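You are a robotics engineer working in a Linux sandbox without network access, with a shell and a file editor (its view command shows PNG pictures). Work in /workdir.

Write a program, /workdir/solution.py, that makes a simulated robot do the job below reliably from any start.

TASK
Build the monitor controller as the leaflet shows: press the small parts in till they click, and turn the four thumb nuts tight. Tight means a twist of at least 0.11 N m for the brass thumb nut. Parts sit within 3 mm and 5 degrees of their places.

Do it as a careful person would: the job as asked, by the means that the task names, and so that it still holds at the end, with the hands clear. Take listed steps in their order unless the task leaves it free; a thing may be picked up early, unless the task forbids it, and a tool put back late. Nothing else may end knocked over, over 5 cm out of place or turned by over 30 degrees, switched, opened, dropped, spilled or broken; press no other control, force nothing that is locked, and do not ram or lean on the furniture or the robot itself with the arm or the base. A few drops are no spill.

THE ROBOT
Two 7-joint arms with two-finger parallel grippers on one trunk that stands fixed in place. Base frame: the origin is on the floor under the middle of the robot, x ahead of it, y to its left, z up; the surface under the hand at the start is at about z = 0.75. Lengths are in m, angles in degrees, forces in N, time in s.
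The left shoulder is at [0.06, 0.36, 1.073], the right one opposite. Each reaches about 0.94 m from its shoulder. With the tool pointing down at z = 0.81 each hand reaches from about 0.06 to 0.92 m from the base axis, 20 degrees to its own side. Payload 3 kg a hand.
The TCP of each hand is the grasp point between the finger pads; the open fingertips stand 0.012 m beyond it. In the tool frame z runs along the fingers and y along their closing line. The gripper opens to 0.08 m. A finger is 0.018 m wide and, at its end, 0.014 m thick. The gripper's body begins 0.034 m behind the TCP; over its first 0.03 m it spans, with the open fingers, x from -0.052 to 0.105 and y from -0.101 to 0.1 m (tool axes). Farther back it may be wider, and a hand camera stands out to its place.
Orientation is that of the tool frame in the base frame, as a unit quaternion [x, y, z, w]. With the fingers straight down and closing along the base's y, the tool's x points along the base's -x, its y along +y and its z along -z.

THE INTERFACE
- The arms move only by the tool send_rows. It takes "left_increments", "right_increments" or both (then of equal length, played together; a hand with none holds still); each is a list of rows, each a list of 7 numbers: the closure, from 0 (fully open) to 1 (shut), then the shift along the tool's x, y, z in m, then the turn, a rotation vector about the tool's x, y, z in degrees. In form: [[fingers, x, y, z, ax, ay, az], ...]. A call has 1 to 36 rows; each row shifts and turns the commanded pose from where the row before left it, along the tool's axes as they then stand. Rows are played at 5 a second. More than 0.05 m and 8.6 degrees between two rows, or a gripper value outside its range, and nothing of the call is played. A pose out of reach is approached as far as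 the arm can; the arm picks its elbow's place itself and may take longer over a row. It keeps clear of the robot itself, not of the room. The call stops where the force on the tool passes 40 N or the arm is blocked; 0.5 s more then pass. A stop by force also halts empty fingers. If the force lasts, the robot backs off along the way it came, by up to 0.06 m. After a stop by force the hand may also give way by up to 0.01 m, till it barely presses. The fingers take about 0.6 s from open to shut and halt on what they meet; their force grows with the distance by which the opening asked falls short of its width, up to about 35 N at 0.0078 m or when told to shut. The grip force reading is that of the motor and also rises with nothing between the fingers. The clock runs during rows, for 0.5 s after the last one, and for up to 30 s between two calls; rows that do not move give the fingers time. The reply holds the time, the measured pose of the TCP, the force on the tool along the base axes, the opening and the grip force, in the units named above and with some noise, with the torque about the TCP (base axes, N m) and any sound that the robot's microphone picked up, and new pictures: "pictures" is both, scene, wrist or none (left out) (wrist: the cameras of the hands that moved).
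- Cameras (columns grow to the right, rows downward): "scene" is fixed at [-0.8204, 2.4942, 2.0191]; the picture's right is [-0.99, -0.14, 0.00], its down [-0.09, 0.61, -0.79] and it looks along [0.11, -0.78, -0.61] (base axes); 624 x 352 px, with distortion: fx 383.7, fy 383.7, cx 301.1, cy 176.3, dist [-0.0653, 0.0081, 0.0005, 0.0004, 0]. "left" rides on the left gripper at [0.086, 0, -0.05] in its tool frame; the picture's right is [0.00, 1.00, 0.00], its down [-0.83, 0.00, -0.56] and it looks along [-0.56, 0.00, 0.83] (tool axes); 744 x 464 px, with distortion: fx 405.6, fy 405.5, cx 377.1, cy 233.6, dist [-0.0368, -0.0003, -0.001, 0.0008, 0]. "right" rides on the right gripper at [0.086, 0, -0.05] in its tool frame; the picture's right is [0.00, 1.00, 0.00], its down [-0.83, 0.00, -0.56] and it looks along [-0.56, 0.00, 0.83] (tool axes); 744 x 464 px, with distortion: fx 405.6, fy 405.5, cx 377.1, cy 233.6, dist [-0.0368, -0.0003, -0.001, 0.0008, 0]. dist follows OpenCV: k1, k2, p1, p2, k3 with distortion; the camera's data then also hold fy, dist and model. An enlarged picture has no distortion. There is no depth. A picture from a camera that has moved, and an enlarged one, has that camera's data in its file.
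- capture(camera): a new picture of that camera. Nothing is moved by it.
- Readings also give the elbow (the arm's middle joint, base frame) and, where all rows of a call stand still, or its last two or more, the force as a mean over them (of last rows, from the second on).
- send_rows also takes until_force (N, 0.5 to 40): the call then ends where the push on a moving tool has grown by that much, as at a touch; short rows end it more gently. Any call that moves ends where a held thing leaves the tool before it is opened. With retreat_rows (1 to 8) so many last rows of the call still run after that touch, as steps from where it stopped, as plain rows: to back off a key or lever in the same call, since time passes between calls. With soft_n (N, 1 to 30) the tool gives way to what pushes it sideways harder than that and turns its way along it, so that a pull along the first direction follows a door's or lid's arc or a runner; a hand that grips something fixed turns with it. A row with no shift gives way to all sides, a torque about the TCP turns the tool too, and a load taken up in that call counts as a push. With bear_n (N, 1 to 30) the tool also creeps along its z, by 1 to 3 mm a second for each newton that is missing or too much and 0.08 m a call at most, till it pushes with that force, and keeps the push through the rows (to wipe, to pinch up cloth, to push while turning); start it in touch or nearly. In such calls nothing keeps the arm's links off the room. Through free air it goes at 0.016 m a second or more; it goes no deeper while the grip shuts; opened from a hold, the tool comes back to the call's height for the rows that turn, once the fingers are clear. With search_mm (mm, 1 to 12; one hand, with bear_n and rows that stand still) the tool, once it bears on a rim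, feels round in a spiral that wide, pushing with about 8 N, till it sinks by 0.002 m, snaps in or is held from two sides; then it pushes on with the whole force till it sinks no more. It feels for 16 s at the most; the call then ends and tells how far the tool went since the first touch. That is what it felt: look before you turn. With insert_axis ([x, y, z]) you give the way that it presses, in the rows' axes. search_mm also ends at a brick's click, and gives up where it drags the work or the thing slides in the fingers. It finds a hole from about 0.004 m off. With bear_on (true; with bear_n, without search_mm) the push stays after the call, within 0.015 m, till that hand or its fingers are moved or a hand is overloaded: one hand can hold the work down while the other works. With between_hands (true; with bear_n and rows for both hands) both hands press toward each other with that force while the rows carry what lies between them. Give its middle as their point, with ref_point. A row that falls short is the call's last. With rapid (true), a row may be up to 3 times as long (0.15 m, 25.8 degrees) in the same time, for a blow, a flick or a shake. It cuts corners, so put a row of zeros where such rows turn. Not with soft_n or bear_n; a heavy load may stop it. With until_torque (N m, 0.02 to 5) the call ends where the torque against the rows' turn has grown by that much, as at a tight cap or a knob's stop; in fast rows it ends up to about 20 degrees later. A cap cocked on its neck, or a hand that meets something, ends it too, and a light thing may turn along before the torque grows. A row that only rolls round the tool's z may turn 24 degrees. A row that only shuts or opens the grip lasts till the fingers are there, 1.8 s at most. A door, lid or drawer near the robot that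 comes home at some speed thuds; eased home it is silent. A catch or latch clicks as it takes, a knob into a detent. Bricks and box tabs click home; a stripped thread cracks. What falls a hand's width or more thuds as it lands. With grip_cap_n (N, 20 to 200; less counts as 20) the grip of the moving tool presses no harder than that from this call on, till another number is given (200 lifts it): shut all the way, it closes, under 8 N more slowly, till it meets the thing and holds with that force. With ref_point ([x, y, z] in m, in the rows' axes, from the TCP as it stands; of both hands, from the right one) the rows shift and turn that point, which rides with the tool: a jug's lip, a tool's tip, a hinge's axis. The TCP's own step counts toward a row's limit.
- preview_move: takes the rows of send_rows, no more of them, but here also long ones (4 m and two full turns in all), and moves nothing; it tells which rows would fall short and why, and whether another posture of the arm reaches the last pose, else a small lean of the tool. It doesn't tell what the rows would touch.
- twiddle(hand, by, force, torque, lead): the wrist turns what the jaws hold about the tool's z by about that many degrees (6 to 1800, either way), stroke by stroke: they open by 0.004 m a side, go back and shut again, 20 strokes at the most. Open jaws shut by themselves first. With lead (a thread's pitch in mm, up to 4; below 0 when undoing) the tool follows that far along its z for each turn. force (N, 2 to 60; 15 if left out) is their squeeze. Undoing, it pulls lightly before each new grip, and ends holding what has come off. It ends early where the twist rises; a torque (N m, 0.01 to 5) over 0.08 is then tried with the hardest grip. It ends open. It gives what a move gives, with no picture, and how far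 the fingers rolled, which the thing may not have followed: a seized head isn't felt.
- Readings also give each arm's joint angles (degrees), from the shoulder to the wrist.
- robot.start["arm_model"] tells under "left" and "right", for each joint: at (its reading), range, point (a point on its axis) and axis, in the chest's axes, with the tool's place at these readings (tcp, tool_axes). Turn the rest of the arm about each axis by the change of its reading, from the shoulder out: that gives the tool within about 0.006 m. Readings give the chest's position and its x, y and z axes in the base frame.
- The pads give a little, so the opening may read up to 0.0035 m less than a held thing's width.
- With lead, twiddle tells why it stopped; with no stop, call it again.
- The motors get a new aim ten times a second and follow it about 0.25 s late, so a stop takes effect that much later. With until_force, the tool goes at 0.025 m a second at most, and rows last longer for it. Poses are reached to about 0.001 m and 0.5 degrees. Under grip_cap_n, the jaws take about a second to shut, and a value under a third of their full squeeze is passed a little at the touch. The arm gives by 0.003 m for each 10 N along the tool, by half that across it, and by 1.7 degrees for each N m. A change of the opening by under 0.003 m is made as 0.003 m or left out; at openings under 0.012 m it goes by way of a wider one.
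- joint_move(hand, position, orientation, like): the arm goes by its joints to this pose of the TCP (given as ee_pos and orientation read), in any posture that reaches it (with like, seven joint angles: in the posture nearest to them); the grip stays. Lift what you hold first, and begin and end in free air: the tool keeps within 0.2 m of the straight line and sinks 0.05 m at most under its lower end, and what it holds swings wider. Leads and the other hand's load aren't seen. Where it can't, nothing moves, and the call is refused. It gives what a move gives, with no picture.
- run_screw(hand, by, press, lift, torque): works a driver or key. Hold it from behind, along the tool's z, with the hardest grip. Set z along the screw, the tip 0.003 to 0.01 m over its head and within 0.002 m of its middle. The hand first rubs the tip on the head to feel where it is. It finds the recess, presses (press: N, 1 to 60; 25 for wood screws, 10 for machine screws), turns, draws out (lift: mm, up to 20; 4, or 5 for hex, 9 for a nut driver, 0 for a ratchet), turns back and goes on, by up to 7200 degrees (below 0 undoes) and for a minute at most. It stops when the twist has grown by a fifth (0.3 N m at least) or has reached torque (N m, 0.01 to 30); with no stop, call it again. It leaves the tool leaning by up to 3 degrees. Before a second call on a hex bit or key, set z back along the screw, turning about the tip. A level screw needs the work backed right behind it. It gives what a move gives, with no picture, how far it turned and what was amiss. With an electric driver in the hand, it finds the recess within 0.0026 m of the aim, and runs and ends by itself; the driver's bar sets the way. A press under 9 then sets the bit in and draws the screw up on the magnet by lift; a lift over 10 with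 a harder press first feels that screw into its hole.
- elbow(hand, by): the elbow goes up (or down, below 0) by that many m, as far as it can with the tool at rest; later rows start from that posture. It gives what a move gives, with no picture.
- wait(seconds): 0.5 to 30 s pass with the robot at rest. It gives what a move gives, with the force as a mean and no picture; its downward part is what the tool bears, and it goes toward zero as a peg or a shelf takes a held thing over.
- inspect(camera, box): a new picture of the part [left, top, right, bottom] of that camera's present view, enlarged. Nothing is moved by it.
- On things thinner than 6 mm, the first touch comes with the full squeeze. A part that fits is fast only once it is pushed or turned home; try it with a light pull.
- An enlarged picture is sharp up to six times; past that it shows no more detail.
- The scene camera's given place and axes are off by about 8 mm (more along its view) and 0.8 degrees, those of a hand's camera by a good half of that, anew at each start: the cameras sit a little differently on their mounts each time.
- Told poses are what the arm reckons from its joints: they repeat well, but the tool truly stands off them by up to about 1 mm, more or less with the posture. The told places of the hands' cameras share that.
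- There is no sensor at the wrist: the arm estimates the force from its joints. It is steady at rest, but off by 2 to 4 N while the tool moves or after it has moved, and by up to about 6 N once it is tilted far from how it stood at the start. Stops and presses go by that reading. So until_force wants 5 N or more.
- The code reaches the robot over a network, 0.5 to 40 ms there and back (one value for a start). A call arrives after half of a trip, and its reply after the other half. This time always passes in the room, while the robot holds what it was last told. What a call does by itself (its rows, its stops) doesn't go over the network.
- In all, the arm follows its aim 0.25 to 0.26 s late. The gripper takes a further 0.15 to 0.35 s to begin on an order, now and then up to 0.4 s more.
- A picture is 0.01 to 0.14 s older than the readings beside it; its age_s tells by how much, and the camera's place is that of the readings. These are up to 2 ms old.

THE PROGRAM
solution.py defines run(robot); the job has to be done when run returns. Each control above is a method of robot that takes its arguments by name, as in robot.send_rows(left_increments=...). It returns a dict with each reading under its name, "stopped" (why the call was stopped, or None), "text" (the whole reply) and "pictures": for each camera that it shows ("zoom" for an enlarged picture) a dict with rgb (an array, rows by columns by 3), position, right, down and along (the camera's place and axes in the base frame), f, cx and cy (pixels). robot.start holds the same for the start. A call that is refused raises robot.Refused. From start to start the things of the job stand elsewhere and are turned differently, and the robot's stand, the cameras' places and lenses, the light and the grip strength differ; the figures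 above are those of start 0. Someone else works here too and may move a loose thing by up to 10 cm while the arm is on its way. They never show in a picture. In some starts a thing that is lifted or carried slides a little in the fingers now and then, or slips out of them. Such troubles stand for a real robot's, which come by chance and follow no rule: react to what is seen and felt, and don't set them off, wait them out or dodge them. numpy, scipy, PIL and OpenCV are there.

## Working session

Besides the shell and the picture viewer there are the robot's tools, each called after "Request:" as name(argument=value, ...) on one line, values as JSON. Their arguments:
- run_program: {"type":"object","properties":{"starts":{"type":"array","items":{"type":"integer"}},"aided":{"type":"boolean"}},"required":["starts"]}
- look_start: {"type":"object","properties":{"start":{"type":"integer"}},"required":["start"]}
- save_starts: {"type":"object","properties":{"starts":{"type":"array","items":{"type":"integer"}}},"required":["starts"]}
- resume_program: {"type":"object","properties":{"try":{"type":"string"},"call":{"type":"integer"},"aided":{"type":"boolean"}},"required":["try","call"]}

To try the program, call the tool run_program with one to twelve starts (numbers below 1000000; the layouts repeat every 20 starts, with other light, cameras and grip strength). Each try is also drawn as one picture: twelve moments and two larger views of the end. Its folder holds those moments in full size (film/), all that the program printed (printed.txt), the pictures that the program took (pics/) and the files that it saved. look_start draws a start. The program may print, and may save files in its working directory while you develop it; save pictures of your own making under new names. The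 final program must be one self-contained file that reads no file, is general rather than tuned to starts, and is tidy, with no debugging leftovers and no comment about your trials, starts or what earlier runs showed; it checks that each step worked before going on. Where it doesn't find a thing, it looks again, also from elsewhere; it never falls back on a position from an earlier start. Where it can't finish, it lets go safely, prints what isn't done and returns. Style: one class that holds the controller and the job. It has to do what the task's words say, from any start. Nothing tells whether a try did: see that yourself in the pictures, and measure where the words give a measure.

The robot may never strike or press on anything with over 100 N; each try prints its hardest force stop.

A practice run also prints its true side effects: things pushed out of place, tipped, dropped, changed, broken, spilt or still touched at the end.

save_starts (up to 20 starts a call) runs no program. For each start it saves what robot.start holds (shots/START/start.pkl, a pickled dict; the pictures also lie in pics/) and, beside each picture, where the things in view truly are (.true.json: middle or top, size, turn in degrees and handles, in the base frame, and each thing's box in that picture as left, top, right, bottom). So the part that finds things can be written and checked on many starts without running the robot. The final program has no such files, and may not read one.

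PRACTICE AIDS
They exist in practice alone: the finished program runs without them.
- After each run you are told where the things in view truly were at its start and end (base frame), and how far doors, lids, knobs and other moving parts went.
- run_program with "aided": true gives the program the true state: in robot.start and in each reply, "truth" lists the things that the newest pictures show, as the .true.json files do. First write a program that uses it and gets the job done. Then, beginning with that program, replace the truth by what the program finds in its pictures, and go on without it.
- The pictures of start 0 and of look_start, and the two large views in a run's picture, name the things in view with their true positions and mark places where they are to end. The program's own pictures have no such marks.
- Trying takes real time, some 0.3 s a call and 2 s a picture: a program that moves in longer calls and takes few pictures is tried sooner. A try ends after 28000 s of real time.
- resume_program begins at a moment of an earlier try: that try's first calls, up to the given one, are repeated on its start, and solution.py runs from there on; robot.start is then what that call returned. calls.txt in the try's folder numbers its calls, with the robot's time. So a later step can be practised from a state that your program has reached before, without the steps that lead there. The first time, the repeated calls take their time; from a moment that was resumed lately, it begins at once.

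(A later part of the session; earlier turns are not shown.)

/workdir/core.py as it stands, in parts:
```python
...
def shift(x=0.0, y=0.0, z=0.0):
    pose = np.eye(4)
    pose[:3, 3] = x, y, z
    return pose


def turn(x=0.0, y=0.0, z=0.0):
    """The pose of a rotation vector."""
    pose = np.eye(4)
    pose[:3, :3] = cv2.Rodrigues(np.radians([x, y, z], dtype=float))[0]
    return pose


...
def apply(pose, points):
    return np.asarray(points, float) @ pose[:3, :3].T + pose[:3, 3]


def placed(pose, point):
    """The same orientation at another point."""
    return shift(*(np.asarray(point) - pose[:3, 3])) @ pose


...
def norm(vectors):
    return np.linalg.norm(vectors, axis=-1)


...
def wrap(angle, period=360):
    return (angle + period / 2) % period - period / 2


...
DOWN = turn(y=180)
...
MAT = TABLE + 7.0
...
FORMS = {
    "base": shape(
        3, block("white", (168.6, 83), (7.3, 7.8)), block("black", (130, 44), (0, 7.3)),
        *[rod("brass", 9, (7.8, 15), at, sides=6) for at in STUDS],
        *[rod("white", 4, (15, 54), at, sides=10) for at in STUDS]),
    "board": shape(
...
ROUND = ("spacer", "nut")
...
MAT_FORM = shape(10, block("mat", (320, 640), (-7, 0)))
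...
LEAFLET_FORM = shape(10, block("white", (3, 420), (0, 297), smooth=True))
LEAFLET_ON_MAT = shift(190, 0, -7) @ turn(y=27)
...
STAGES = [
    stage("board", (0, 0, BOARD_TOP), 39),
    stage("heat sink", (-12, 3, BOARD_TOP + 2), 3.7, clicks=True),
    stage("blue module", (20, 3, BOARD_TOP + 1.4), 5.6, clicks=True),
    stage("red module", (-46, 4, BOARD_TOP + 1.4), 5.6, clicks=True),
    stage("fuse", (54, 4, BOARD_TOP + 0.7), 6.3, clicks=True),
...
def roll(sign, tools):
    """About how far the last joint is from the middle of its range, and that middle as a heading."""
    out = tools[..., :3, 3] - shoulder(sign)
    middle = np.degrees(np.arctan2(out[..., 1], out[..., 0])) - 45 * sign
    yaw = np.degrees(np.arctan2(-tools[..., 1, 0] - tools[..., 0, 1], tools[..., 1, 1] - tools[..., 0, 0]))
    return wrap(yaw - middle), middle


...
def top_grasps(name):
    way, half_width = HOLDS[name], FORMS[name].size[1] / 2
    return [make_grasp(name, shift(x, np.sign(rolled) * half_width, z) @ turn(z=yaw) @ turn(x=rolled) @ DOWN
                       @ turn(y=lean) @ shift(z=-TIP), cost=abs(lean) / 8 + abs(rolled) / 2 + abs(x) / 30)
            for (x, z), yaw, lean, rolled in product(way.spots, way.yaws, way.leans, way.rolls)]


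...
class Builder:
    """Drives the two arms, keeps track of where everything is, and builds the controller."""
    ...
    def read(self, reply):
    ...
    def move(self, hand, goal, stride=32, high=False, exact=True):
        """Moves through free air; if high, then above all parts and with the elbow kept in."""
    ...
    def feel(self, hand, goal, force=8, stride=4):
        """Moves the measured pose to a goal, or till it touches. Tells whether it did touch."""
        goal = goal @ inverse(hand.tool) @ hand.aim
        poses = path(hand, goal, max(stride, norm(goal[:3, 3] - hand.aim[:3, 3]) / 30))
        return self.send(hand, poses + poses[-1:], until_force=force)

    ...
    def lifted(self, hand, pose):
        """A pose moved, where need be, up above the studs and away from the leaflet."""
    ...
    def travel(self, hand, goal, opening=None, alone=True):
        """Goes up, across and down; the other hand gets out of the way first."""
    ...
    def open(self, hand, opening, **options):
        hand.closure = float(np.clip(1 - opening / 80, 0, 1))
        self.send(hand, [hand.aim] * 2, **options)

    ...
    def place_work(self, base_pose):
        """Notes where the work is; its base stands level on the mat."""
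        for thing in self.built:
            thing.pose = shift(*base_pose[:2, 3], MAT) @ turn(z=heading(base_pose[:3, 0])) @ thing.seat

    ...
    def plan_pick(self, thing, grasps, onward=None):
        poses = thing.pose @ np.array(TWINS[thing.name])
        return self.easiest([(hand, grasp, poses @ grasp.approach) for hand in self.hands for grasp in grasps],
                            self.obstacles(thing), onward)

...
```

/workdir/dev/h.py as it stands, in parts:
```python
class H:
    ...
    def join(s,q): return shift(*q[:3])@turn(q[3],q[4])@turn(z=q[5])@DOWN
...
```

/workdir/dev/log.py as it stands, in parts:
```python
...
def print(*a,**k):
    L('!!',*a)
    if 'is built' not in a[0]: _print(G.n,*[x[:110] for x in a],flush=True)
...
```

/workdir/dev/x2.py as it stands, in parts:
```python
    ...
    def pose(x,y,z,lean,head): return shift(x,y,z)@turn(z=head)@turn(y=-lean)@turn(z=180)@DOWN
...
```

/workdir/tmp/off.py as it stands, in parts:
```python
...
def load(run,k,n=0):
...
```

```bash
cd /workdir && cat dev/log.py | head -120; grep -n -B2 -A6 "force" runs/069_start184/printed.txt | head -20; sed -n 55,110p runs/069_start184/calls.txt | tr '\n' ';'
```

```text
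import time as _time, base64 as _b64
G=Record(n=0,t=0,truth=[],pic=0,t0=_time.time(),b=None,depth=0,skip=0)
KEYS={'base':'base','board':'green con','heat sink':'sink','red module':'red f','blue module':'blue a','fuse':'fuse','jumper':'jumper','spacer':'spacer','cover':'cover','nut':'nut'}
class Proxy:
    def __init__(s,r): s._r=r; s.start=r.start; s.Refused=r.Refused
    def __getattr__(s,k):
        f=getattr(s._r,k)
        def g(**a):
            G.n+=1; r=f(**a); G.t=r.get('t',G.t)
            if r.get('truth'): G.truth=r['truth']
            if k=='inspect': return r
            G.last=r
            if r.get('heard'): L('heard',r['heard'])
            if r['stopped'] and "row's line" not in r['stopped']: L('STOP',k,r['stopped'])
            if k=='twiddle':
                h=a['hand']; L('twiddle',np.array(r[h+'_ee_pos'])*1000,[l for l in r['text'].split('\n') if 'rolled' in l or 'strokes' in l],r[h+'_wrist_torque'])
            for h in ('left','right'):
                if (h+'_increments' in a or a.get('hand')==h) and not -0.42<r[h+'_elbow'][1]<0.55: L('ELBOW OUT',h,r[h+'_elbow'])
            return r
        return g
def L(*a):
    line=' '.join(str(np.round(x,2).tolist() if isinstance(x,(np.ndarray,float,np.floating)) else x) for x in (f'{G.n:4d}',*a))
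    open('log.txt','a').write(line+'\n')
    if a[0]=='END built': _print(line)
_print=print
def print(*a,**k):
    L('!!',*a)
    if 'is built' not in a[0]: _print(G.n,*[x[:110] for x in a],flush=True)
def pz(T): return f"({T[0,3]:.1f},{T[1,3]:.1f},{T[2,3]:.1f} y{heading(T[:3,0]):.1f} t{between(T[:3,2],UP):.1f})"
def tz(T): return f"({T[0,3]:.0f},{T[1,3]:.0f},{T[2,3]:.0f} y{wrap(sum(roll(1,T))):.0f} lean{between(T[:3,2],-UP):.0f})"
def vs_truth(name,pose):
    m=apply(pose,FORMS[name].middle); c=[(norm(m-np.array(t['centre'])*1000),t) for t in G.truth if KEYS[name] in t['name']]
    if not c: return ''
    e,t=min(c,key=lambda x:x[0]); return f"truth{(np.array(t['centre'])*1000-m).round(1).tolist()} y{t['yaw']} t{t['tilt']}"
def overlay(views,items,tag):
    ims=[]
    for v in views[:4]:
        im=np.clip(v.levels[0][...,2::-1]*(1.2/FINENESS),0,255).astype(np.uint8).copy()
        for F,Q in items:
            f=trace(v,F,Q,max(.4,2*norm(Q[:3,3]-v.eye[:3,3])/v.focal))
            for p,s in zip(project(v,f[:,:3]),f[:,7]): cv2.circle(im,tuple(np.round(p*16).astype(int)),18,(0,int(255*s),int(255*(1-s))),-1,cv2.LINE_AA,4)
        ims.append(cv2.rotate(im,cv2.ROTATE_180))
    cv2.imwrite(f'o{G.n:04d}_{tag.replace(" ","")}.jpg',np.hstack(ims),[cv2.IMWRITE_JPEG_QUALITY,80])
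_polish=polish
def polish(views,name,pose,spread,axes=np.eye(4),restarts=10):
    s,Q=_polish(views,name,pose,spread,axes,restarts)
    if G.stack[-1] not in ('candidates',) and not (G.stack[-1]=='study' and restarts==0):
        mid=FORMS[name].middle; d=(apply(Q,mid)-apply(pose,mid))@axes[:3,:3]; r=rotation_vector(Q@inverse(pose))@axes[:3,:3]
        L(G.stack[-1],name,round(s,2),pz(Q),'moved',d.round(1),r.round(1),vs_truth(name,Q)); overlay(views,[(FORMS[name],Q)],G.stack[-1]+'_'+name)
    return s,Q
G.stack=['']
def wrapm(name,before=None,after=None):
    f=getattr(Builder,name)
    def g(self,*a,**k):
        x=before(self,*a,**k) if before else None
        G.stack.append(name)
        try: r=f(self,*a,**k)
        finally: G.stack.pop()
        if after: after(self,r,x,*a,**k)
        return r
    setattr(Builder,name,g)
def state(b):
    th=lambda t:dict(name=t.name,pose=t.pose,seat=getattr(t,'seat',None),score=getattr(t,'score',.5))
    return dict(n=G.n,built=[th(t) for t in b.built],loose=[th(t) for t in b.loose],mat=b.mat,leaflet=b.leaflet,surveys=b.surveys,
        hands=[dict(aim=h.aim,mount=h.mount,gain=h.gain,closure=h.closure,lens={k:(v if k!='rgb' else v.shape) for k,v in h.lens.items()}) for h in b.hands])
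def b_install(b,st):
    L('=====',st.name,len(b.built),'sim',G.t,'real',round(_time.time()-G.t0)); keep(f's{len(b.built):02d}_{G.n}',state(b))
wrapm('install',b_install)
def a_stock(b,r,x,views):
    L('stock',round(_time.time()-x),'s',pz(b.base.pose),*[f"{t.name}{apply(t.pose,t.form.middle).round().astype(int).tolist()}{t.score:.2f}".replace(' ','') for t in b.loose])
    for v in views: v.screens=[]
    for k in (0,4): overlay(views[k:k+4],[(t.form,t.pose) for t in b.loose+b.built]+b.fixtures[1:],f'stock{k}')
wrapm('take_stock',lambda *a:_time.time(),a_stock)
wrapm('orient',None,lambda b,r,x:L('mat',pz(b.mat),'leaflet',pz(inverse(b.mat)@b.leaflet),[(h.mount[:3,3].round(1).tolist(),h.gain.round(2).tolist()) for h in b.hands]))
for _n in ('candidates','study','sight_load','hand_over','confirm'): wrapm(_n)
wrapm('take',lambda b,t,p:L('take',t.name,p.hand.side,tz(p.tool),'cost',round(p.cost,1),'touch',p.grasp.touch,'room',round(b.room(p.tool,p.grasp,b.obstacles(t)),1)),lambda b,r,x,t,p:L('  held',p.hand.width,'of',round(p.grasp.width,1),'miss',(r@p.grasp.pose)[:3,3].round(1)))
wrapm('sight_work')
def a_feel(b,r,x,hand,goal,*a,**k):
    if r or G.stack[-1] in('insert','press'):
        if G.stack[-1]=='insert' and not r and not a and not k: return
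        L('feel',G.stack[-1],'touch' if r else 'free','left',(hand.tool-goal)[:3,3].round(1),'F',G.last[hand.side+'_contact_force'],'h %.1f'%((inverse(b.base.pose)@hand.load.pose)[2,3]-G.seat[2,3]) if hand.load and G.stack[-1]=='insert' else '')
wrapm('feel',None,a_feel)
def b_insert(b,hand,st): G.seat=st.seat; L('insert',hand.side,'width',hand.width)
wrapm('insert',b_insert,lambda b,r,x,hand,st:L('  in',tz(hand.tool),b.clicked))
wrapm('push',lambda *a,**k:G.n,lambda b,r,x,hand,f,t,sway=0:L('push',f,sway,'calls',G.n-x,G.last[hand.side+'_contact_force'],tz(hand.tool),'h %.1f'%((inverse(b.base.pose)@hand.load.pose)[2,3]-G.seat[2,3]) if hand.load else ''))
wrapm('tighten')
wrapm('press',lambda *a:L('press'))
wrapm('set_down',None,lambda b,r,x,hand,st:L('set down',tz(hand.tool)))
def run(robot):
    b=G.b=Builder(Proxy(robot)) if not RESUME else resume(robot)
    try: b.build()
    finally: L('END built',len(b.built)-1,'of',len(STAGES),'sim',G.t,'real',round(_time.time()-G.t0))
RESUME=None
def resume(robot):
    S=_pickle.loads(_b64.b64decode(RESUME)); G.n=S['n']; px=Proxy(robot); px.start=dict(robot.start)
    px.start['pictures']={s:{**h['lens'],'rgb':np.zeros(h['lens']['rgb'])} for s,h in zip(('left','right'),S['hands'])}
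    b=Builder(px)
    for h,x in zip(b.hands,S['hands']): h.aim,h.mount,h.gain,h.closure=x['aim'],x['mount'],x['gain'],x['closure']
    mk=lambda t:Record(form=FORMS[t['name']],**{'score':.5,**t})
    b.built=[mk(t) for t in S['built']]; b.base=b.built[0]; b.loose=[mk(t) for t in S['loose']]; b.mat,b.leaflet,b.surveys=S['mat'],S['leaflet'],S['surveys']
    b.place_work(b.base.pose)
    b.fixtures=[(MAT_FORM,shift(z=-1.5)@b.mat),(LEAFLET_FORM,b.leaflet),*[(f,b.mat) for f in MAT_FITTINGS]]
    return b
1:Trouble with the board: stopped in row 2 (right hand): the force on the tool passed its limit at 40 N (the readings are from after the stop); the commanded pose is now the measured one
2-The controller is built.
55 99.5 s send_rows;56 101.0 s send_rows;57 102.5 s send_rows;58 102.5 s inspect;59 104.2 s send_rows;60 105.7 s send_rows;61 105.7 s inspect;62 106.0 s inspect;63 107.4 s send_rows;64 108.3 s send_rows;65 108.3 s inspect;66 108.6 s inspect;67 109.9 s send_rows;68 114.2 s send_rows;69 115.1 s send_rows;70 116.4 s send_rows;71 117.7 s send_rows;72 119.2 s send_rows;73 120.9 s send_rows;74 122.4 s send_rows;75 124.0 s send_rows;76 126.0 s send_rows;77 126.0 s inspect;78 127.8 s send_rows;79 127.8 s inspect;80 129.4 s send_rows;81 130.7 s send_rows;82 130.7 s inspect;83 132.5 s send_rows;84 132.5 s inspect;85 134.4 s send_rows;86 136.1 s send_rows;87 137.8 s send_rows;88 139.3 s send_rows;89 139.3 s inspect;90 141.1 s send_rows;91 141.1 s inspect;92 142.7 s send_rows;93 144.2 s send_rows;94 144.2 s inspect;95 146.0 s send_rows;96 146.0 s inspect;97 160.6 s send_rows;98 160.6 s inspect;99 162.4 s send_rows;100 163.9 s send_rows;101 163.9 s inspect;102 166.4 s send_rows;103 167.9 s send_rows;104 167.9 s inspect;105 169.7 s send_rows;106 171.2 s send_rows;107 171.2 s inspect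;108 174.1 s send_rows;109 175.0 s send_rows;110 177.1 s send_rows;
```

```bash
cd /workdir && cat dev/t6.py; cat dev/hooks.py; cat dev/_u.py | head -40; python3 - <<'EOF'
import json,glob
f=sorted(glob.glob('/workdir/shots/*/pics/*.true.json'))[:1] or sorted(glob.glob('/workdir/shots/*/*.true.json'))[:1]
print(f); print(json.dumps(json.load(open(f[0])))[:900])
EOF
```

```text
def run(robot):
    px=Proxy(robot); r=robot.start
    b=Builder.__new__(Builder); b.robot=px
    side='right' if r['right_ee_pos'][2]<0.9 else 'left'
    h=Record(side=side,sign=-1 if side=='right' else 1,load=None,closure=1-r[side+'_width']/0.08); b.hands=[h]; b.read(r); h.aim=home=h.tool
    out=open('t6.txt','w')
    def show(tag,r):
        px.capture(camera=side); b.read(r); h.aim,h.closure=h.tool,1-h.width/80
        tr=[(t['name'][:5],t['yaw'],np.round(np.array(t['centre'])*1000,1).tolist()) for t in G.truth if ('nut' in t['name'] and t['centre'][2]>0.8) or 'base' in t['name']]
        _print(tag,r['t'],round(_time.time()-G.t0),r[side+'_ee_pos'],tr,r.get('heard'),[l for l in r['text'].split('\n') if not l.startswith(('left','right','chest','t:','truth'))][:6],file=out,flush=True)
    for f,tq in ((15,.25),(35,.25),(60,.25))*2:
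        show('undo',px.twiddle(hand=side,by=-150,force=60))
        b.move(h,home,3)
        show((f,tq),px.twiddle(hand=side,by=720,force=f,torque=tq,lead=0.7))
        b.move(h,home,3)
import pickle as _pickle
def keep(name, obj):
    _pickle.dump(obj, open(name + '.pkl', 'wb'))
def P(*a):
    print(*[np.round(x, 2).tolist() if isinstance(x, (np.ndarray, float, np.floating)) else x for x in a], flush=True)
def brief(T):
    return np.round(T[:3, 3], 2).tolist(), 'yaw', round(float(heading(T[:3, 0])), 2), 'tilt', round(float(between(T[:3, 2], UP)), 2)
UPTO=15
['/workdir/shots/0/pics/000_left.true.json']
{"time_s": 0.0, "things": [{"name": "steel controller base", "centre": [0.551, -0.01, 0.784], "size": [0.17, 0.084, 0.055], "yaw": -90.0, "tilt": 0, "foot_top_z": [0.757, 0.812], "box": [-5, -8, 134, 82]}, {"name": "green controller board", "centre": [0.428, 0.184, 0.77], "size": [0.14, 0.058, 0.014], "yaw": 175.0, "tilt": 11, "foot_top_z": [0.757, 0.784]}, {"name": "white spacer", "centre": [0.646, -0.075, 0.771], "size": [0.012, 0.012, 0.028], "yaw": 124.0, "tilt": 0, "foot_top_z": [0.757, 0.785]}, {"name": "clear cover", "centre": [0.57, 0.205, 0.767], "size": [0.146, 0.058, 0.003], "yaw": -90.0, "tilt": 0, "foot_top_z": [0.765, 0.768], "box": [187, -7, 413, 87]}, {"name": "red firmware module", "centre": [0.64, -0.268, 0.76], "size": [0.016, 0.006, 0.022], "yaw": 104.0, "tilt": 90, "foot_top_z": [0.757, 0.763]}, {"name": "yellow voltage jumper", "centre": [0.658, -0.171, 0.761], "siz
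```

```bash
cd /workdir && cat > dev/audit.py <<'EOF'
# Inspection of a finished try (aided resume only): true seats of all parts, and whether each nut yields to 0.14 N m.
NAMES={'base':'steel controller base','board':'green controller board','heat sink':'black heat sink','red module':'red firmware module','blue module':'blue audio module','fuse':'orange fuse','jumper':'yellow voltage jumper','spacer':'white spacer','cover':'clear cover','nut':'brass thumb nut'}
def run(robot):
    class R: pass
    r=R(); r.__dict__.update({k:getattr(robot,k) for k in ('send_rows','inspect','twiddle','elbow','joint_move','capture','Refused')})
    shots={s:robot.capture(camera=s) for s in ('left','right','scene')}
    r.start={**robot.start,'pictures':{s:shots[s]['pictures'][s] for s in ('left','right')}}
    b=Builder(r)
    for h in b.hands: h.closure=float(np.clip(1-h.width/80,0,1))
    seen=[t for s in shots.values() for t in s['truth']]
    one=lambda n:next(t for t in seen if t['name']==n)
    kit,bd=one('blue kit board'),one(NAMES['board']); ba=one(NAMES['base'])
    b.mat=shift(kit['centre'][0]*1000,kit['centre'][1]*1000,MAT)@turn(z=kit['yaw']+90); b.leaflet=b.mat@LEAFLET_ON_MAT
    b.fixtures=[(MAT_FORM,shift(z=-1.5)@b.mat),(LEAFLET_FORM,b.leaflet)]
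    for st in STAGES: b.built.append(Record(name=st.name,form=FORMS[st.name],seat=st.seat))
    b.place_work(shift(ba['centre'][0]*1000,ba['centre'][1]*1000)@turn(z=bd['yaw']))
    def look(hand):
        tool=turn(y=0)@DOWN; eye=tool@hand.mount
        b.travel(hand,b.lifted(hand,placed(tool,b.base.pose[:3,3]+[0,0,40]-eye[:3,2]*230-eye[:3,3])),opening=80)
        return robot.capture(camera=hand.side)
    hand=b.hands[0] if b.base.pose[1,3]>0 else b.hands[1]
    shot=look(hand); T=shot['truth']
    cv2.imwrite('audit.png',shot['pictures'][hand.side]['rgb'][::-1,::-1,::-1])
    def near(T,thing):
        m=apply(thing.pose,thing.form.middle)
        return min(((np.array(t['centre'])*1000-m,t) for t in T if t['name']==NAMES[thing.name]),key=lambda x:norm(x[0]),default=(None,None))
    out=[]
    for thing in b.built[1:]:
        d,t=near(T,thing)
        if t is None: out.append(f'{thing.name} UNSEEN'); continue
        period=360 if thing.name in('board','red module','blue module') else 180
        yaw='' if thing.name in ROUND else f" yaw{wrap(t['yaw']-bd['yaw'],period):.0f}"
        out.append(f"{thing.name} xy{norm(d[:2]):.1f} z{t['centre'][2]*1000:.0f}{yaw} tilt{t['tilt']}")
    print('; '.join(out))
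    rel=lambda T,nut:near(T,nut)[1]['yaw']-next(t for t in T if t['name']==NAMES['base'])['yaw']
    nuts=[t for t in b.built if t.name=='nut']; before=[rel(T,n) for n in nuts]; stops=[]
    for nut in nuts:
        nut.pose=placed(nut.pose,nut.pose[:3,3]+near(T,nut)[0]*[1,1,0])
        plan=b.plan_pick(nut,top_grasps('nut')); h=plan.hand
        start=placed(b.base.pose,nut.pose[:3,3])@plan.grasp.pose; start=start@turn(z=roll(h.sign,start)[0]-80)
        b.travel(h,plan.tool@shift(z=-28),plan.grasp.opening+4); b.feel(h,plan.tool,stride=3); b.move(h,start,3)
        rep=b.read(robot.twiddle(hand=h.side,by=120,force=35,torque=0.14)); h.aim,h.closure=h.tool,1-h.width/80
        stops.append(str(rep['stopped'])[:75]); b.move(h,shift(z=30)@h.aim,8)
    T=look(hand)['truth']
    print('nuts turned by',[round(wrap(rel(T,n)-a)) for n,a in zip(nuts,before)],set(stops))
EOF
cat core.py dev/audit.py > solution.py && python3 -c "import ast;ast.parse(open('solution.py').read())"
```

```text
(no output)
```

Request:
resume_program(try="069_start191", call=866, aided=true)

```text
start 191: the program ran to its end; ended at 1840 s after 36 calls; force stops 0; side effects: none; picture: runs/070_start191/film.png
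truly, at the start (base frame, m): steel controller base middle [0.606, 0.064, 0.784], turned 80.0 degrees; green controller board middle [0.466, 0.141, 0.764], turned -56.0 degrees; white spacer middle [0.617, 0.425, 0.764], turned -176.0 degrees; white spacer middle [0.698, 0.378, 0.771], turned 150.0 degrees; white spacer middle [0.748, 0.069, 0.771], turned -70.0 degrees; white spacer middle [0.668, 0.21, 0.771], turned -109.0 degrees; clear cover middle [0.616, 0.31, 0.767], turned -90.0 degrees; black heat sink middle [0.492, 0.02, 0.766], turned 71.0 degrees; red firmware module middle [0.587, -0.192, 0.76], turned 1.0 degrees; blue audio module middle [0.733, -0.146, 0.76], turned 85.0 degrees; orange fuse middle [0.739, -0.008, 0.76], turned -85.0 degrees; yellow voltage jumper middle [0.483, -0.073, 0.761], turned -170.0 degrees; brass thumb nut middle [0.712, 0.082, 0.763], turned -81.0 degrees; brass thumb nut middle [0.49, -0.146, 0.763], turned 89.0 degrees; brass thumb nut middle [0.631, -0.218, 0.763], turned -113.0 degrees; brass thumb nut middle [0.616, -0.119, 0.763], turned -33.0 degrees
truly, at the end (base frame, m): steel controller base middle [0.591, 0.063, 0.784], turned 72.0 degrees; green controller board middle [0.591, 0.062, 0.779], turned -108.0 degrees; white spacer middle [0.593, -0.004, 0.788], turned 126.0 degrees; white spacer middle [0.631, 0.116, 0.788], turned 78.0 degrees; white spacer middle [0.551, 0.01, 0.788], turned -61.0 degrees; white spacer middle [0.59, 0.129, 0.788], turned -125.0 degrees; clear cover middle [0.591, 0.063, 0.803], turned -108.0 degrees; black heat sink middle [0.598, 0.072, 0.784], turned 72.0 degrees; red firmware module middle [0.609, 0.104, 0.786], turned 72.0 degrees; blue audio module middle [0.587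, 0.042, 0.786], turned 72.0 degrees; orange fuse middle [0.578, 0.009, 0.784], turned 72.0 degrees; yellow voltage jumper middle [0.597, 0.015, 0.786], turned 72.0 degrees; brass thumb nut middle [0.551, 0.009, 0.811], turned -161.0 degrees; brass thumb nut middle [0.593, -0.004, 0.811], turned 65.0 degrees; brass thumb nut middle [0.631, 0.116, 0.811], turned -137.0 degrees; brass thumb nut middle [0.589, 0.129, 0.811], turned -25.0 degrees
board xy1.0 z779 yaw0 tilt0; heat sink xy1.6 z784 yaw0 tilt0; blue module xy1.2 z786 yaw-180 tilt0; red module xy1.6 z786 yaw-180 tilt2; fuse xy1.4 z784 yaw0 tilt0; jumper xy1.3 z786 yaw0 tilt0; spacer xy0.8 z788 tilt0; spacer xy0.4 z788 tilt0; spacer xy0.4 z788 tilt0; spacer xy0.6 z788 tilt0; cover xy0.0 z803 yaw0 tilt0; nut xy0.9 z811 tilt0; nut xy0.4 z811 tilt0; nut xy1.0 z811 tilt0; nut xy0.6 z811 tilt0
nuts turned by [-1, -4, -2, -1] {'the twist at the wrist rose to the torque asked for'}
```

Request:
resume_program(try="069_start181", call=818, aided=true)

```text
start 181: the program ran to its end; ended at 1792 s after 49 calls; force stops 0; side effects: none; picture: runs/071_start181/film.png
truly, at the start (base frame, m): steel controller base middle [0.673, 0.005, 0.784], turned -160.0 degrees; green controller board middle [0.552, 0.198, 0.77], turned 29.0 degrees; white spacer middle [0.81, 0.374, 0.764], turned 125.0 degrees; white spacer middle [0.767, 0.442, 0.764], turned -54.0 degrees; white spacer middle [0.769, 0.117, 0.771], turned -109.0 degrees; white spacer middle [0.638, 0.117, 0.771], turned 130.0 degrees; clear cover middle [0.666, 0.26, 0.767], turned -90.0 degrees; black heat sink middle [0.492, 0.049, 0.766], turned 172.0 degrees; red firmware module middle [0.636, -0.135, 0.76], turned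 -121.0 degrees; blue audio module middle [0.758, -0.205, 0.76], turned 12.0 degrees; orange fuse middle [0.498, -0.13, 0.76], turned -53.0 degrees; yellow voltage jumper middle [0.769, -0.125, 0.761], turned 12.0 degrees; brass thumb nut middle [0.478, -0.02, 0.758], turned 91.0 degrees; brass thumb nut middle [0.51, -0.185, 0.763], turned 117.0 degrees; brass thumb nut middle [0.578, -0.145, 0.763], turned 117.0 degrees; brass thumb nut middle [0.656, -0.243, 0.763], turned 81.0 degrees
truly, at the end (base frame, m): steel controller base middle [0.672, 0.006, 0.784], turned -160.0 degrees; green controller board middle [0.672, 0.006, 0.779], turned 19.0 degrees; white spacer middle [0.739, 0.007, 0.788], turned 85.0 degrees; white spacer middle [0.724, 0.048, 0.788], turned -142.0 degrees; white spacer middle [0.605, 0.006, 0.788], turned -120.0 degrees; white spacer middle [0.621, -0.036, 0.788], turned 116.0 degrees; clear cover middle [0.673, 0.007, 0.803], turned -160.0 degrees; black heat sink middle [0.66, 0.005, 0.784], turned -160.0 degrees; red firmware module middle [0.627, -0.005, 0.786], turned -160.0 degrees; blue audio module middle [0.69, 0.016, 0.786], turned -160.0 degrees; orange fuse middle [0.722, 0.028, 0.785], turned 19.0 degrees; yellow voltage jumper middle [0.706, 0.04, 0.786], turned 19.0 degrees; brass thumb nut middle [0.724, 0.048, 0.811], turned -165.0 degrees; brass thumb nut middle [0.739, 0.007, 0.811], turned 137.0 degrees; brass thumb nut middle [0.605, 0.006, 0.811], turned 108.0 degrees; brass thumb nut middle [0.62, -0.036, 0.811], turned 75.0 degrees
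truly, parts that move: spares box lid flap turns from 90 (shut) to 0 (open) degrees: 0 at the start, 0 to 0 on the way, 0 at the end
board xy1.0 z779 yaw0 tilt0; heat sink xy0.3 z784 yaw1 tilt0; blue module xy0.8 z786 yaw-180 tilt1; red module xy0.4 z786 yaw-179 tilt1; fuse xy1.4 z785 yaw0 tilt4; jumper xy0.9 z786 yaw0 tilt0; spacer xy1.6 z788 tilt0; spacer xy0.8 z788 tilt0; spacer xy1.3 z788 tilt0; spacer xy0.8 z788 tilt0; cover xy1.4 z803 yaw1 tilt0; nut xy1.6 z811 tilt0; nut xy0.8 z811 tilt0; nut xy1.3 z811 tilt0; nut xy1.7 z811 tilt0
nuts turned by [-1, 0, 0, 1] {'the twist at the wrist rose to the torque asked for'}
```

Request:
resume_program(try="069_start182", call=793, aided=true)

```text
start 182: the program crashed; ended at 1603 s after 3 calls; force stops 0; side effects: none; picture: runs/072_start182/film.png
truly, at the start (base frame, m): steel controller base middle [0.661, 0.007, 0.784], turned -143.0 degrees; green controller board middle [0.501, 0.186, 0.764], turned 107.0 degrees; white spacer middle [0.593, 0.313, 0.771], turned -121.0 degrees; white spacer middle [0.748, 0.232, 0.771], turned -90.0 degrees; white spacer middle [0.524, 0.082, 0.771], turned 180.0 degrees; white spacer middle [0.718, 0.143, 0.771], turned -156.0 degrees; clear cover middle [0.666, 0.21, 0.767], turned -90.0 degrees; black heat sink middle [0.637, -0.113, 0.766], turned 166.0 degrees; red firmware module middle [0.612, -0.279, 0.76], turned 124.0 degrees; blue audio module middle [0.721, -0.179, 0.76], turned 155.0 degrees; yellow voltage jumper middle [0.768, -0.188, 0.761], turned 81.0 degrees; brass thumb nut middle [0.479, -0.072, 0.756], turned 72.0 degrees; brass thumb nut middle [0.668, -0.246, 0.763], turned 0.0 degrees; brass thumb nut middle [0.551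, -0.247, 0.763], turned -96.0 degrees; brass thumb nut middle [0.582, -0.19, 0.763], turned -166.0 degrees; blue kit board middle [0.648, -0.005, 0.758], turned -90.0 degrees
truly, at the end (base frame, m): steel controller base middle [0.66, 0.008, 0.784], turned -143.0 degrees; green controller board middle [0.661, 0.008, 0.779], turned 37.0 degrees; white spacer middle [0.697, 0.064, 0.788], turned 136.0 degrees; yellow cloth middle [0.904, 0.422, 0.772], its own corners [[0.794, 0.391, 0.751], [0.917, 0.386, 0.751], [0.948, 0.503, 0.751], [0.875, 0.368, 0.772]], 18% lying open
Traceback (most recent call last):
  File "solution.py", line 1708, in run
    kit,bd=one('blue kit board'),one(NAMES['board']); ba=one(NAMES['base'])
           ~~~^^^^^^^^^^^^^^^^^^
  File "solution.py", line 1707, in <lambda>
    one=lambda n:next(t for t in seen if t['name']==n)
                 ~~~~^^^^^^^^^^^^^^^^^^^^^^^^^^^^^^^^^
StopIteration
```

Request:
resume_program(try="069_start184", call=976, aided=true)

```text
start 184: the program ran to its end; ended at 2086 s after 50 calls; force stops 1, the hardest at 40 N; side effects: none; picture: runs/073_start184/film.png
truly, at the start (base frame, m): steel controller base middle [0.698, -0.055, 0.784], turned -90.0 degrees; green controller board middle [0.564, 0.036, 0.764], turned -68.0 degrees; white spacer middle [0.784, 0.312, 0.764], turned 116.0 degrees; white spacer middle [0.717, 0.338, 0.764], turned 157.0 degrees; white spacer middle [0.871, 0.115, 0.764], turned -6.0 degrees; white spacer middle [0.781, -0.092, 0.771], turned 37.0 degrees; clear cover middle [0.716, 0.16, 0.767], turned -90.0 degrees; black heat sink middle [0.865, -0.247, 0.763], turned 3.0 degrees; red firmware module middle [0.788, -0.274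, 0.76], turned -24.0 degrees; blue audio module middle [0.662, -0.367, 0.76], turned 106.0 degrees; orange fuse middle [0.763, -0.13, 0.76], turned -98.0 degrees; yellow voltage jumper middle [0.642, -0.274, 0.761], turned -34.0 degrees; brass thumb nut middle [0.828, -0.123, 0.763], turned -13.0 degrees; brass thumb nut middle [0.728, -0.339, 0.763], turned -103.0 degrees; brass thumb nut middle [0.641, -0.233, 0.763], turned -10.0 degrees; brass thumb nut middle [0.816, -0.323, 0.763], turned -37.0 degrees
truly, at the end (base frame, m): steel controller base middle [0.695, -0.055, 0.784], turned -91.0 degrees; green controller board middle [0.695, -0.054, 0.779], turned -91.0 degrees; white spacer middle [0.672, -0.118, 0.788], turned 23.0 degrees; white spacer middle [0.718, 0.008, 0.788], turned 97.0 degrees; white spacer middle [0.716, -0.118, 0.788], turned -129.0 degrees; white spacer middle [0.674, 0.008, 0.788], turned 86.0 degrees; clear cover middle [0.695, -0.055, 0.803], turned -91.0 degrees; black heat sink middle [0.698, -0.042, 0.784], turned 89.0 degrees; red firmware module middle [0.699, -0.008, 0.786], turned 89.0 degrees; blue audio module middle [0.697, -0.074, 0.786], turned 90.0 degrees; orange fuse middle [0.698, -0.108, 0.784], turned 89.0 degrees; yellow voltage jumper middle [0.715, -0.097, 0.786], turned 89.0 degrees; brass thumb nut middle [0.673, -0.117, 0.811], turned -119.0 degrees; brass thumb nut middle [0.718, 0.008, 0.811], turned -118.0 degrees; brass thumb nut middle [0.674, 0.009, 0.811], turned -28.0 degrees; brass thumb nut middle [0.717, -0.118, 0.811], turned -62.0 degrees
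board xy1.0 z779 yaw0 tilt0; heat sink xy0.2 z784 yaw0 tilt0; blue module xy1.2 z786 yaw-180 tilt0; red module xy1.3 z786 yaw-180 tilt1; fuse xy0.1 z784 yaw0 tilt0; jumper xy1.1 z786 yaw0 tilt0; spacer xy0.4 z788 tilt0; spacer xy0.6 z788 tilt0; spacer xy0.4 z788 tilt0; spacer xy0.6 z788 tilt0; cover xy1.0 z803 yaw0 tilt0; nut xy0.4 z811 tilt0; nut xy0.4 z811 tilt0; nut xy0.4 z811 tilt0; nut xy0.4 z811 tilt0
nuts turned by [4, -1, 0, -3] {'the twist at the wrist rose to the torque asked for'}
```

Request:
resume_program(try="069_start187", call=861, aided=true)

```text
start 187: the program ran to its end; ended at 1866 s after 49 calls; force stops 0; side effects: none; picture: runs/074_start187/film.png
truly, at the start (base frame, m): steel controller base middle [0.599, -0.001, 0.784], turned -90.0 degrees; green controller board middle [0.481, 0.002, 0.764], turned -115.0 degrees; white spacer middle [0.619, 0.417, 0.764], turned -129.0 degrees; white spacer middle [0.566, 0.427, 0.764], turned -112.0 degrees; white spacer middle [0.746, 0.258, 0.771], turned 70.0 degrees; white spacer middle [0.658, 0.138, 0.771], turned 43.0 degrees; clear cover middle [0.616, 0.26, 0.767], turned -90.0 degrees; black heat sink middle [0.486, 0.115, 0.766], turned 43.0 degrees; blue audio module middle [0.626, -0.124, 0.76], turned 161.0 degrees; orange fuse middle [0.731, 0.042, 0.76], turned 44.0 degrees; brass thumb nut middle [0.755, -0.154, 0.763], turned 131.0 degrees; brass thumb nut middle [0.643, -0.195, 0.763], turned -15.0 degrees; brass thumb nut middle [0.69, -0.266, 0.763], turned -117.0 degrees; blue kit board middle [0.598, 0.045, 0.758], turned -90.0 degrees; leaflet middle [0.89, 0.04, 0.883], turned -90.0 degrees
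truly, at the end (base frame, m): steel controller base middle [0.591, 0.009, 0.784], turned -90.0 degrees; green controller board middle [0.591, 0.009, 0.779], turned -90.0 degrees; white spacer middle [0.612, -0.055, 0.788], turned 174.0 degrees; white spacer middle [0.569, -0.055, 0.788], turned 149.0 degrees; white spacer middle [0.613, 0.071, 0.788], turned 22.0 degrees; white spacer middle [0.57, 0.072, 0.788], turned 36.0 degrees; clear cover middle [0.591, 0.008, 0.803], turned -90.0 degrees; black heat sink middle [0.594, 0.021, 0.784], turned 89.0 degrees; red firmware module middle [0.595, 0.055, 0.786], turned 89.0 degrees; blue audio module middle [0.593, -0.011, 0.786], turned 90.0 degrees; orange fuse middle [0.594, -0.045, 0.784], turned -91.0 degrees; yellow voltage jumper middle [0.611, -0.033, 0.786], turned 89.0 degrees; brass thumb nut middle [0.613, -0.055, 0.811], turned 120.0 degrees; brass thumb nut middle [0.57, 0.072, 0.811], turned 2.0 degrees; brass thumb nut middle [0.569, -0.054, 0.811], turned -22.0 degrees; brass thumb nut middle [0.614, 0.071, 0.811], turned -128.0 degrees
board xy1.4 z779 yaw0 tilt0; heat sink xy1.6 z784 yaw0 tilt0; blue module xy1.2 z786 yaw-180 tilt0; red module xy1.3 z786 yaw-180 tilt0; fuse xy1.1 z784 yaw0 tilt0; jumper xy1.1 z786 yaw0 tilt0; spacer xy0.4 z788 tilt0; spacer xy1.2 z788 tilt0; spacer xy0.4 z788 tilt0; spacer xy0.4 z788 tilt0; cover xy0.0 z803 yaw1 tilt0; nut xy1.2 z811 tilt0; nut xy1.2 z811 tilt0; nut xy1.2 z811 tilt0; nut xy1.2 z811 tilt0
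nuts turned by [-3, -1, -1, -2] {'the twist at the wrist rose to the torque asked for'}
```

View /workdir/runs/070_start191/audit.png

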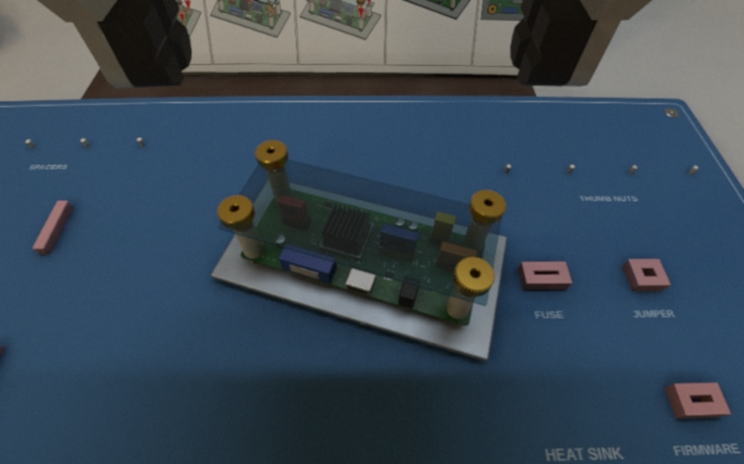

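```bash
cd /workdir && python3 - <<'EOF'
s=open('dev/audit.py').read()
s=s.replace("    one=lambda n:","""    for h in b.hands:
        if not {'blue kit board',NAMES['board'],NAMES['base']}<={t['name'] for t in seen}:
            b.travel(h,shift(480,h.sign*100,1080)@turn(y=12)@DOWN,opening=80); seen+=robot.capture(camera=h.side)['truth']
    one=lambda n:""")
open('dev/audit.py','w').write(s)
EOF
cat core.py dev/audit.py > solution.py && python3 -c "import ast;ast.parse(open('solution.py').read())"; grep -h "fuse.*truth\[" runs/06[5-8]*/log.txt | tail -5 | cut -c1-200
```

```text
 384 sight_load fuse 0.56 (727.8,4.8,887.5 y168.7 t52.5) moved [-0.0, -0.0, 0.0] [-0.1, 0.2, 0.1] truth[-0.1, -0.4, -0.2] y169.0 t52
 391 hand_over fuse 0.48 (727.6,5.3,886.2 y169.2 t52.6) moved [-0.6, 0.8, -1.2] [0.1, 0.5, 0.3] truth[0.0, -1.0, 1.2] y169.0 t52
 391 hand_over fuse 0.49 (727.9,5.3,885.6 y170.0 t51.7) moved [-0.3, 0.6, -1.7] [1.5, 1.1, 0.7] truth[-0.2, -0.8, 1.6] y169.0 t52
 403 sight_load fuse 0.45 (786.9,170.8,832.5 y-3.5 t0.9) moved [0.1, -0.2, 0.2] [0.2, 1.0, -0.2] truth[-0.0, -0.8, 0.1] y177.0 t1
 407 sight_load fuse 0.41 (781.4,106.5,790.7 y-3.8 t0.6) moved [0.0, -0.0, 0.2] [0.1, 0.4, -0.0] truth[0.5, -0.4, 0.9] y176.0 t1
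```

Request:
resume_program(try="069_start182", call=793, aided=true)

```text
start 182: the program crashed; ended at 1617 s after 13 calls; force stops 0; side effects: none; picture: runs/075_start182/film.png
truly, at the start (base frame, m): steel controller base middle [0.661, 0.007, 0.784], turned -143.0 degrees; green controller board middle [0.501, 0.186, 0.764], turned 107.0 degrees; white spacer middle [0.593, 0.313, 0.771], turned -121.0 degrees; white spacer middle [0.748, 0.232, 0.771], turned -90.0 degrees; white spacer middle [0.524, 0.082, 0.771], turned 180.0 degrees; white spacer middle [0.718, 0.143, 0.771], turned -156.0 degrees; clear cover middle [0.666, 0.21, 0.767], turned -90.0 degrees; black heat sink middle [0.637, -0.113, 0.766], turned 166.0 degrees; red firmware module middle [0.612, -0.279, 0.76], turned 124.0 degrees; blue audio module middle [0.721, -0.179, 0.76], turned 155.0 degrees; yellow voltage jumper middle [0.768, -0.188, 0.761], turned 81.0 degrees; brass thumb nut middle [0.479, -0.072, 0.756], turned 72.0 degrees; brass thumb nut middle [0.668, -0.246, 0.763], turned 0.0 degrees; brass thumb nut middle [0.551, -0.247, 0.763], turned -96.0 degrees; brass thumb nut middle [0.582, -0.19, 0.763], turned -166.0 degrees; blue kit board middle [0.648, -0.005, 0.758], turned -90.0 degrees
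truly, at the end (base frame, m): steel controller base middle [0.66, 0.008, 0.784], turned -143.0 degrees; green controller board middle [0.661, 0.008, 0.779], turned 37.0 degrees; white spacer middle [0.723, 0.029, 0.788], turned -139.0 degrees; white spacer middle [0.623, -0.047, 0.788], turned -107.0 degrees; white spacer middle [0.697, 0.064, 0.788], turned 136.0 degrees; white spacer middle [0.596, -0.012, 0.788], turned -152.0 degrees; clear cover middle [0.66, 0.009, 0.803], turned -143.0 degrees; black heat sink middle [0.649, 0.004, 0.784], turned -143.0 degrees; red firmware module middle [0.621, -0.016, 0.786], turned -143.0 degrees; blue audio module middle [0.675, 0.023, 0.786], turned -143.0 degrees; orange fuse middle [0.702, 0.044, 0.784], turned 36.0 degrees; yellow voltage jumper middle [0.682, 0.05, 0.786], turned 37.0 degrees; brass thumb nut middle [0.697, 0.064, 0.811], turned 131.0 degrees; brass thumb nut middle [0.623, -0.047, 0.811], turned -24.0 degrees; brass thumb nut middle [0.723, 0.029, 0.811], turned -85.0 degrees; brass thumb nut middle [0.596, -0.012, 0.811], turned -170.0 degrees
Traceback (most recent call last):
  File "solution.py", line 1711, in run
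    kit,bd=one('blue kit board'),one(NAMES['board']); ba=one(NAMES['base'])
           ~~~^^^^^^^^^^^^^^^^^^
  File "solution.py", line 1710, in <lambda>
    one=lambda n:next(t for t in seen if t['name']==n)
                 ~~~~^^^^^^^^^^^^^^^^^^^^^^^^^^^^^^^^^
StopIteration
```

Request:
resume_program(try="069_start189", call=913, aided=true)

```text
start 189: the program crashed; ended at 1838 s after 13 calls; force stops 0; side effects: none; picture: runs/076_start189/film.png
truly, at the start (base frame, m): steel controller base middle [0.701, 0.022, 0.784], turned -96.0 degrees; green controller board middle [0.571, 0.03, 0.764], turned -72.0 degrees; white spacer middle [0.671, 0.375, 0.764], turned 122.0 degrees; white spacer middle [0.692, 0.417, 0.764], turned -134.0 degrees; white spacer middle [0.845, 0.208, 0.771], turned 142.0 degrees; white spacer middle [0.787, -0.025, 0.771], turned 61.0 degrees; clear cover middle [0.716, 0.21, 0.767], turned -90.0 degrees; black heat sink middle [0.575, -0.098, 0.766], turned -166.0 degrees; red firmware module middle [0.724, -0.244, 0.76], turned -16.0 degrees; blue audio module middle [0.782, -0.243, 0.76], turned 72.0 degrees; orange fuse middle [0.847, -0.116, 0.76], turned -105.0 degrees; yellow voltage jumper middle [0.566, -0.243, 0.761], turned -149.0 degrees; brass thumb nut middle [0.605, 0.153, 0.763], turned -24.0 degrees; brass thumb nut middle [0.564, -0.197, 0.763], turned -169.0 degrees; brass thumb nut middle [0.706, -0.166, 0.763], turned 170.0 degrees; brass thumb nut middle [0.634, -0.303, 0.763], turned 102.0 degrees
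truly, at the end (base frame, m): steel controller base middle [0.697, 0.02, 0.784], turned -97.0 degrees; green controller board middle [0.696, 0.02, 0.779], turned -97.0 degrees; white spacer middle [0.668, -0.04, 0.788], turned 121.0 degrees; white spacer middle [0.711, -0.045, 0.788], turned -170.0 degrees; white spacer middle [0.683, 0.085, 0.788], turned 104.0 degrees; white spacer middle [0.726, 0.08, 0.788], turned 72.0 degrees; clear cover middle [0.697, 0.02, 0.803], turned -97.0 degrees; black heat sink middle [0.701, 0.031, 0.784], turned -97.0 degrees; red firmware module middle [0.706, 0.065, 0.786], turned 83.0 degrees; blue audio module middle [0.697, -0.001, 0.786], turned 83.0 degrees; orange fuse middle [0.694, -0.035, 0.784], turned 83.0 degrees; yellow voltage jumper middle [0.712, -0.025, 0.786], turned 83.0 degrees; brass thumb nut middle [0.668, -0.04, 0.811], turned -51.0 degrees; brass thumb nut middle [0.711, -0.045, 0.811], turned 159.0 degrees; brass thumb nut middle [0.727, 0.08, 0.811], turned -163.0 degrees; brass thumb nut middle [0.683, 0.086, 0.811], turned 119.0 degrees
Traceback (most recent call last):
  File "solution.py", line 1711, in run
    kit,bd=one('blue kit board'),one(NAMES['board']); ba=one(NAMES['base'])
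           ~~~^^^^^^^^^^^^^^^^^^
  File "solution.py", line 1710, in <lambda>
    one=lambda n:next(t for t in seen if t['name']==n)
                 ~~~~^^^^^^^^^^^^^^^^^^^^^^^^^^^^^^^^^
StopIteration
```

Request:
resume_program(try="069_start190", call=990, aided=true)

```text
start 190: the program ran to its end; ended at 2144 s after 41 calls; force stops 0; side effects: none; picture: runs/077_start190/film.png
truly, at the start (base frame, m): steel controller base middle [0.642, 0.127, 0.784], turned 32.0 degrees; green controller board middle [0.579, 0.312, 0.77], turned -89.0 degrees; white spacer middle [0.664, 0.322, 0.771], turned -130.0 degrees; white spacer middle [0.718, 0.451, 0.764], turned -145.0 degrees; white spacer middle [0.872, 0.202, 0.756], turned 90.0 degrees; white spacer middle [0.773, 0.114, 0.771], turned 32.0 degrees; clear cover middle [0.716, 0.31, 0.767], turned -90.0 degrees; black heat sink middle [0.515, -0.101, 0.759], turned 68.0 degrees; red firmware module middle [0.696, -0.068, 0.76], turned -120.0 degrees; blue audio module middle [0.784, -0.091, 0.76], turned -6.0 degrees; orange fuse middle [0.823, 0.095, 0.76], turned 94.0 degrees; yellow voltage jumper middle [0.813, -0.112, 0.761], turned 141.0 degrees; brass thumb nut middle [0.843, 0.059, 0.763], turned 111.0 degrees; brass thumb nut middle [0.644, -0.108, 0.763], turned 53.0 degrees; brass thumb nut middle [0.759, -0.174, 0.763], turned 85.0 degrees; brass thumb nut middle [0.665, -0.218, 0.763], turned -9.0 degrees
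truly, at the end (base frame, m): steel controller base middle [0.638, 0.127, 0.784], turned 28.0 degrees; green controller board middle [0.638, 0.127, 0.779], turned -153.0 degrees; white spacer middle [0.684, 0.175, 0.788], turned -148.0 degrees; white spacer middle [0.572, 0.117, 0.788], turned 176.0 degrees; white spacer middle [0.592, 0.078, 0.788], turned -85.0 degrees; white spacer middle [0.704, 0.136, 0.788], turned 27.0 degrees; clear cover middle [0.638, 0.127, 0.803], turned -153.0 degrees; black heat sink middle [0.65, 0.13, 0.784], turned 27.0 degrees; red firmware module middle [0.681, 0.144, 0.786], turned 27.0 degrees; blue audio module middle [0.621, 0.116, 0.786], turned 28.0 degrees; orange fuse middle [0.592, 0.099, 0.784], turned 27.0 degrees; yellow voltage jumper middle [0.609, 0.09, 0.786], turned 27.0 degrees; brass thumb nut middle [0.592, 0.078, 0.811], turned 68.0 degrees; brass thumb nut middle [0.684, 0.176, 0.811], turned -8.0 degrees; brass thumb nut middle [0.572, 0.117, 0.811], turned 63.0 degrees; brass thumb nut middle [0.704, 0.137, 0.811], turned -9.0 degrees
board xy0.0 z779 yaw0 tilt0; heat sink xy0.2 z784 yaw0 tilt0; blue module xy0.6 z786 yaw-180 tilt0; red module xy0.5 z786 yaw-180 tilt0; fuse xy0.3 z784 yaw0 tilt0; jumper xy0.8 z786 yaw0 tilt0; spacer xy0.3 z788 tilt0; spacer xy0.1 z788 tilt0; spacer xy1.0 z788 tilt0; spacer xy0.8 z788 tilt180; cover xy1.0 z803 yaw0 tilt0; nut xy0.3 z811 tilt0; nut xy0.1 z811 tilt0; nut xy1.0 z811 tilt0; nut xy0.8 z811 tilt0
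nuts turned by [-7, -2, -2, 0] {'the twist at the wrist rose to the torque asked for'}
```

Request:
resume_program(try="069_start193", call=942, aided=true)

```text
start 193: the program ran to its end; ended at 1992 s after 45 calls; force stops 0; side effects: none; picture: runs/078_start193/film.png
truly, at the start (base frame, m): steel controller base middle [0.669, 0.069, 0.784], turned -99.0 degrees; green controller board middle [0.529, 0.255, 0.77], turned 58.0 degrees; white spacer middle [0.686, 0.41, 0.764], turned 93.0 degrees; white spacer middle [0.635, 0.404, 0.764], turned -105.0 degrees; white spacer middle [0.763, 0.054, 0.771], turned -103.0 degrees; white spacer middle [0.748, 0.19, 0.771], turned -90.0 degrees; clear cover middle [0.666, 0.26, 0.767], turned -90.0 degrees; red firmware module middle [0.68, -0.251, 0.76], turned 81.0 degrees; orange fuse middle [0.555, 0.08, 0.76], turned 124.0 degrees; yellow voltage jumper middle [0.709, -0.233, 0.761], turned -61.0 degrees; brass thumb nut middle [0.582, 0.127, 0.763], turned -16.0 degrees; brass thumb nut middle [0.61, -0.214, 0.763], turned 153.0 degrees; brass thumb nut middle [0.788, -0.143, 0.763], turned -29.0 degrees; brass thumb nut middle [0.771, -0.229, 0.763], turned -35.0 degrees; blue kit board middle [0.648, 0.045, 0.758], turned -90.0 degrees; leaflet middle [0.931, 0.039, 0.883], turned -88.0 degrees
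truly, at the end (base frame, m): steel controller base middle [0.667, 0.066, 0.784], turned -98.0 degrees; green controller board middle [0.667, 0.066, 0.779], turned 81.0 degrees; white spacer middle [0.698, 0.126, 0.788], turned 103.0 degrees; white spacer middle [0.655, 0.132, 0.788], turned -135.0 degrees; white spacer middle [0.637, 0.007, 0.788], turned -95.0 degrees; white spacer middle [0.68, 0.001, 0.788], turned -98.0 degrees; clear cover middle [0.668, 0.067, 0.803], turned -98.0 degrees; black heat sink middle [0.662, 0.055, 0.784], turned -98.0 degrees; red firmware module middle [0.656, 0.021, 0.786], turned -98.0 degrees; blue audio module middle [0.667, 0.087, 0.786], turned -98.0 degrees; orange fuse middle [0.671, 0.12, 0.784], turned 81.0 degrees; yellow voltage jumper middle [0.653, 0.111, 0.786], turned 81.0 degrees; brass thumb nut middle [0.654, 0.132, 0.811], turned -55.0 degrees; brass thumb nut middle [0.679, 0.001, 0.811], turned 157.0 degrees; brass thumb nut middle [0.698, 0.126, 0.811], turned -27.0 degrees; brass thumb nut middle [0.636, 0.007, 0.811], turned -30.0 degrees
board xy1.0 z779 yaw0 tilt0; heat sink xy0.6 z784 yaw1 tilt0; blue module xy0.4 z786 yaw-179 tilt1; red module xy1.2 z786 yaw-179 tilt0; fuse xy1.1 z784 yaw0 tilt2; jumper xy1.2 z786 yaw0 tilt0; spacer xy1.2 z788 tilt0; spacer xy2.0 z788 tilt0; spacer xy0.6 z788 tilt0; spacer xy0.7 z788 tilt0; cover xy1.0 z803 yaw1 tilt0; nut xy0.4 z811 tilt0; nut xy1.4 z811 tilt0; nut xy0.6 z811 tilt0; nut xy1.3 z811 tilt0
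nuts turned by [-10, 0, -1, -6] {'the twist at the wrist rose to the torque asked for'}
```

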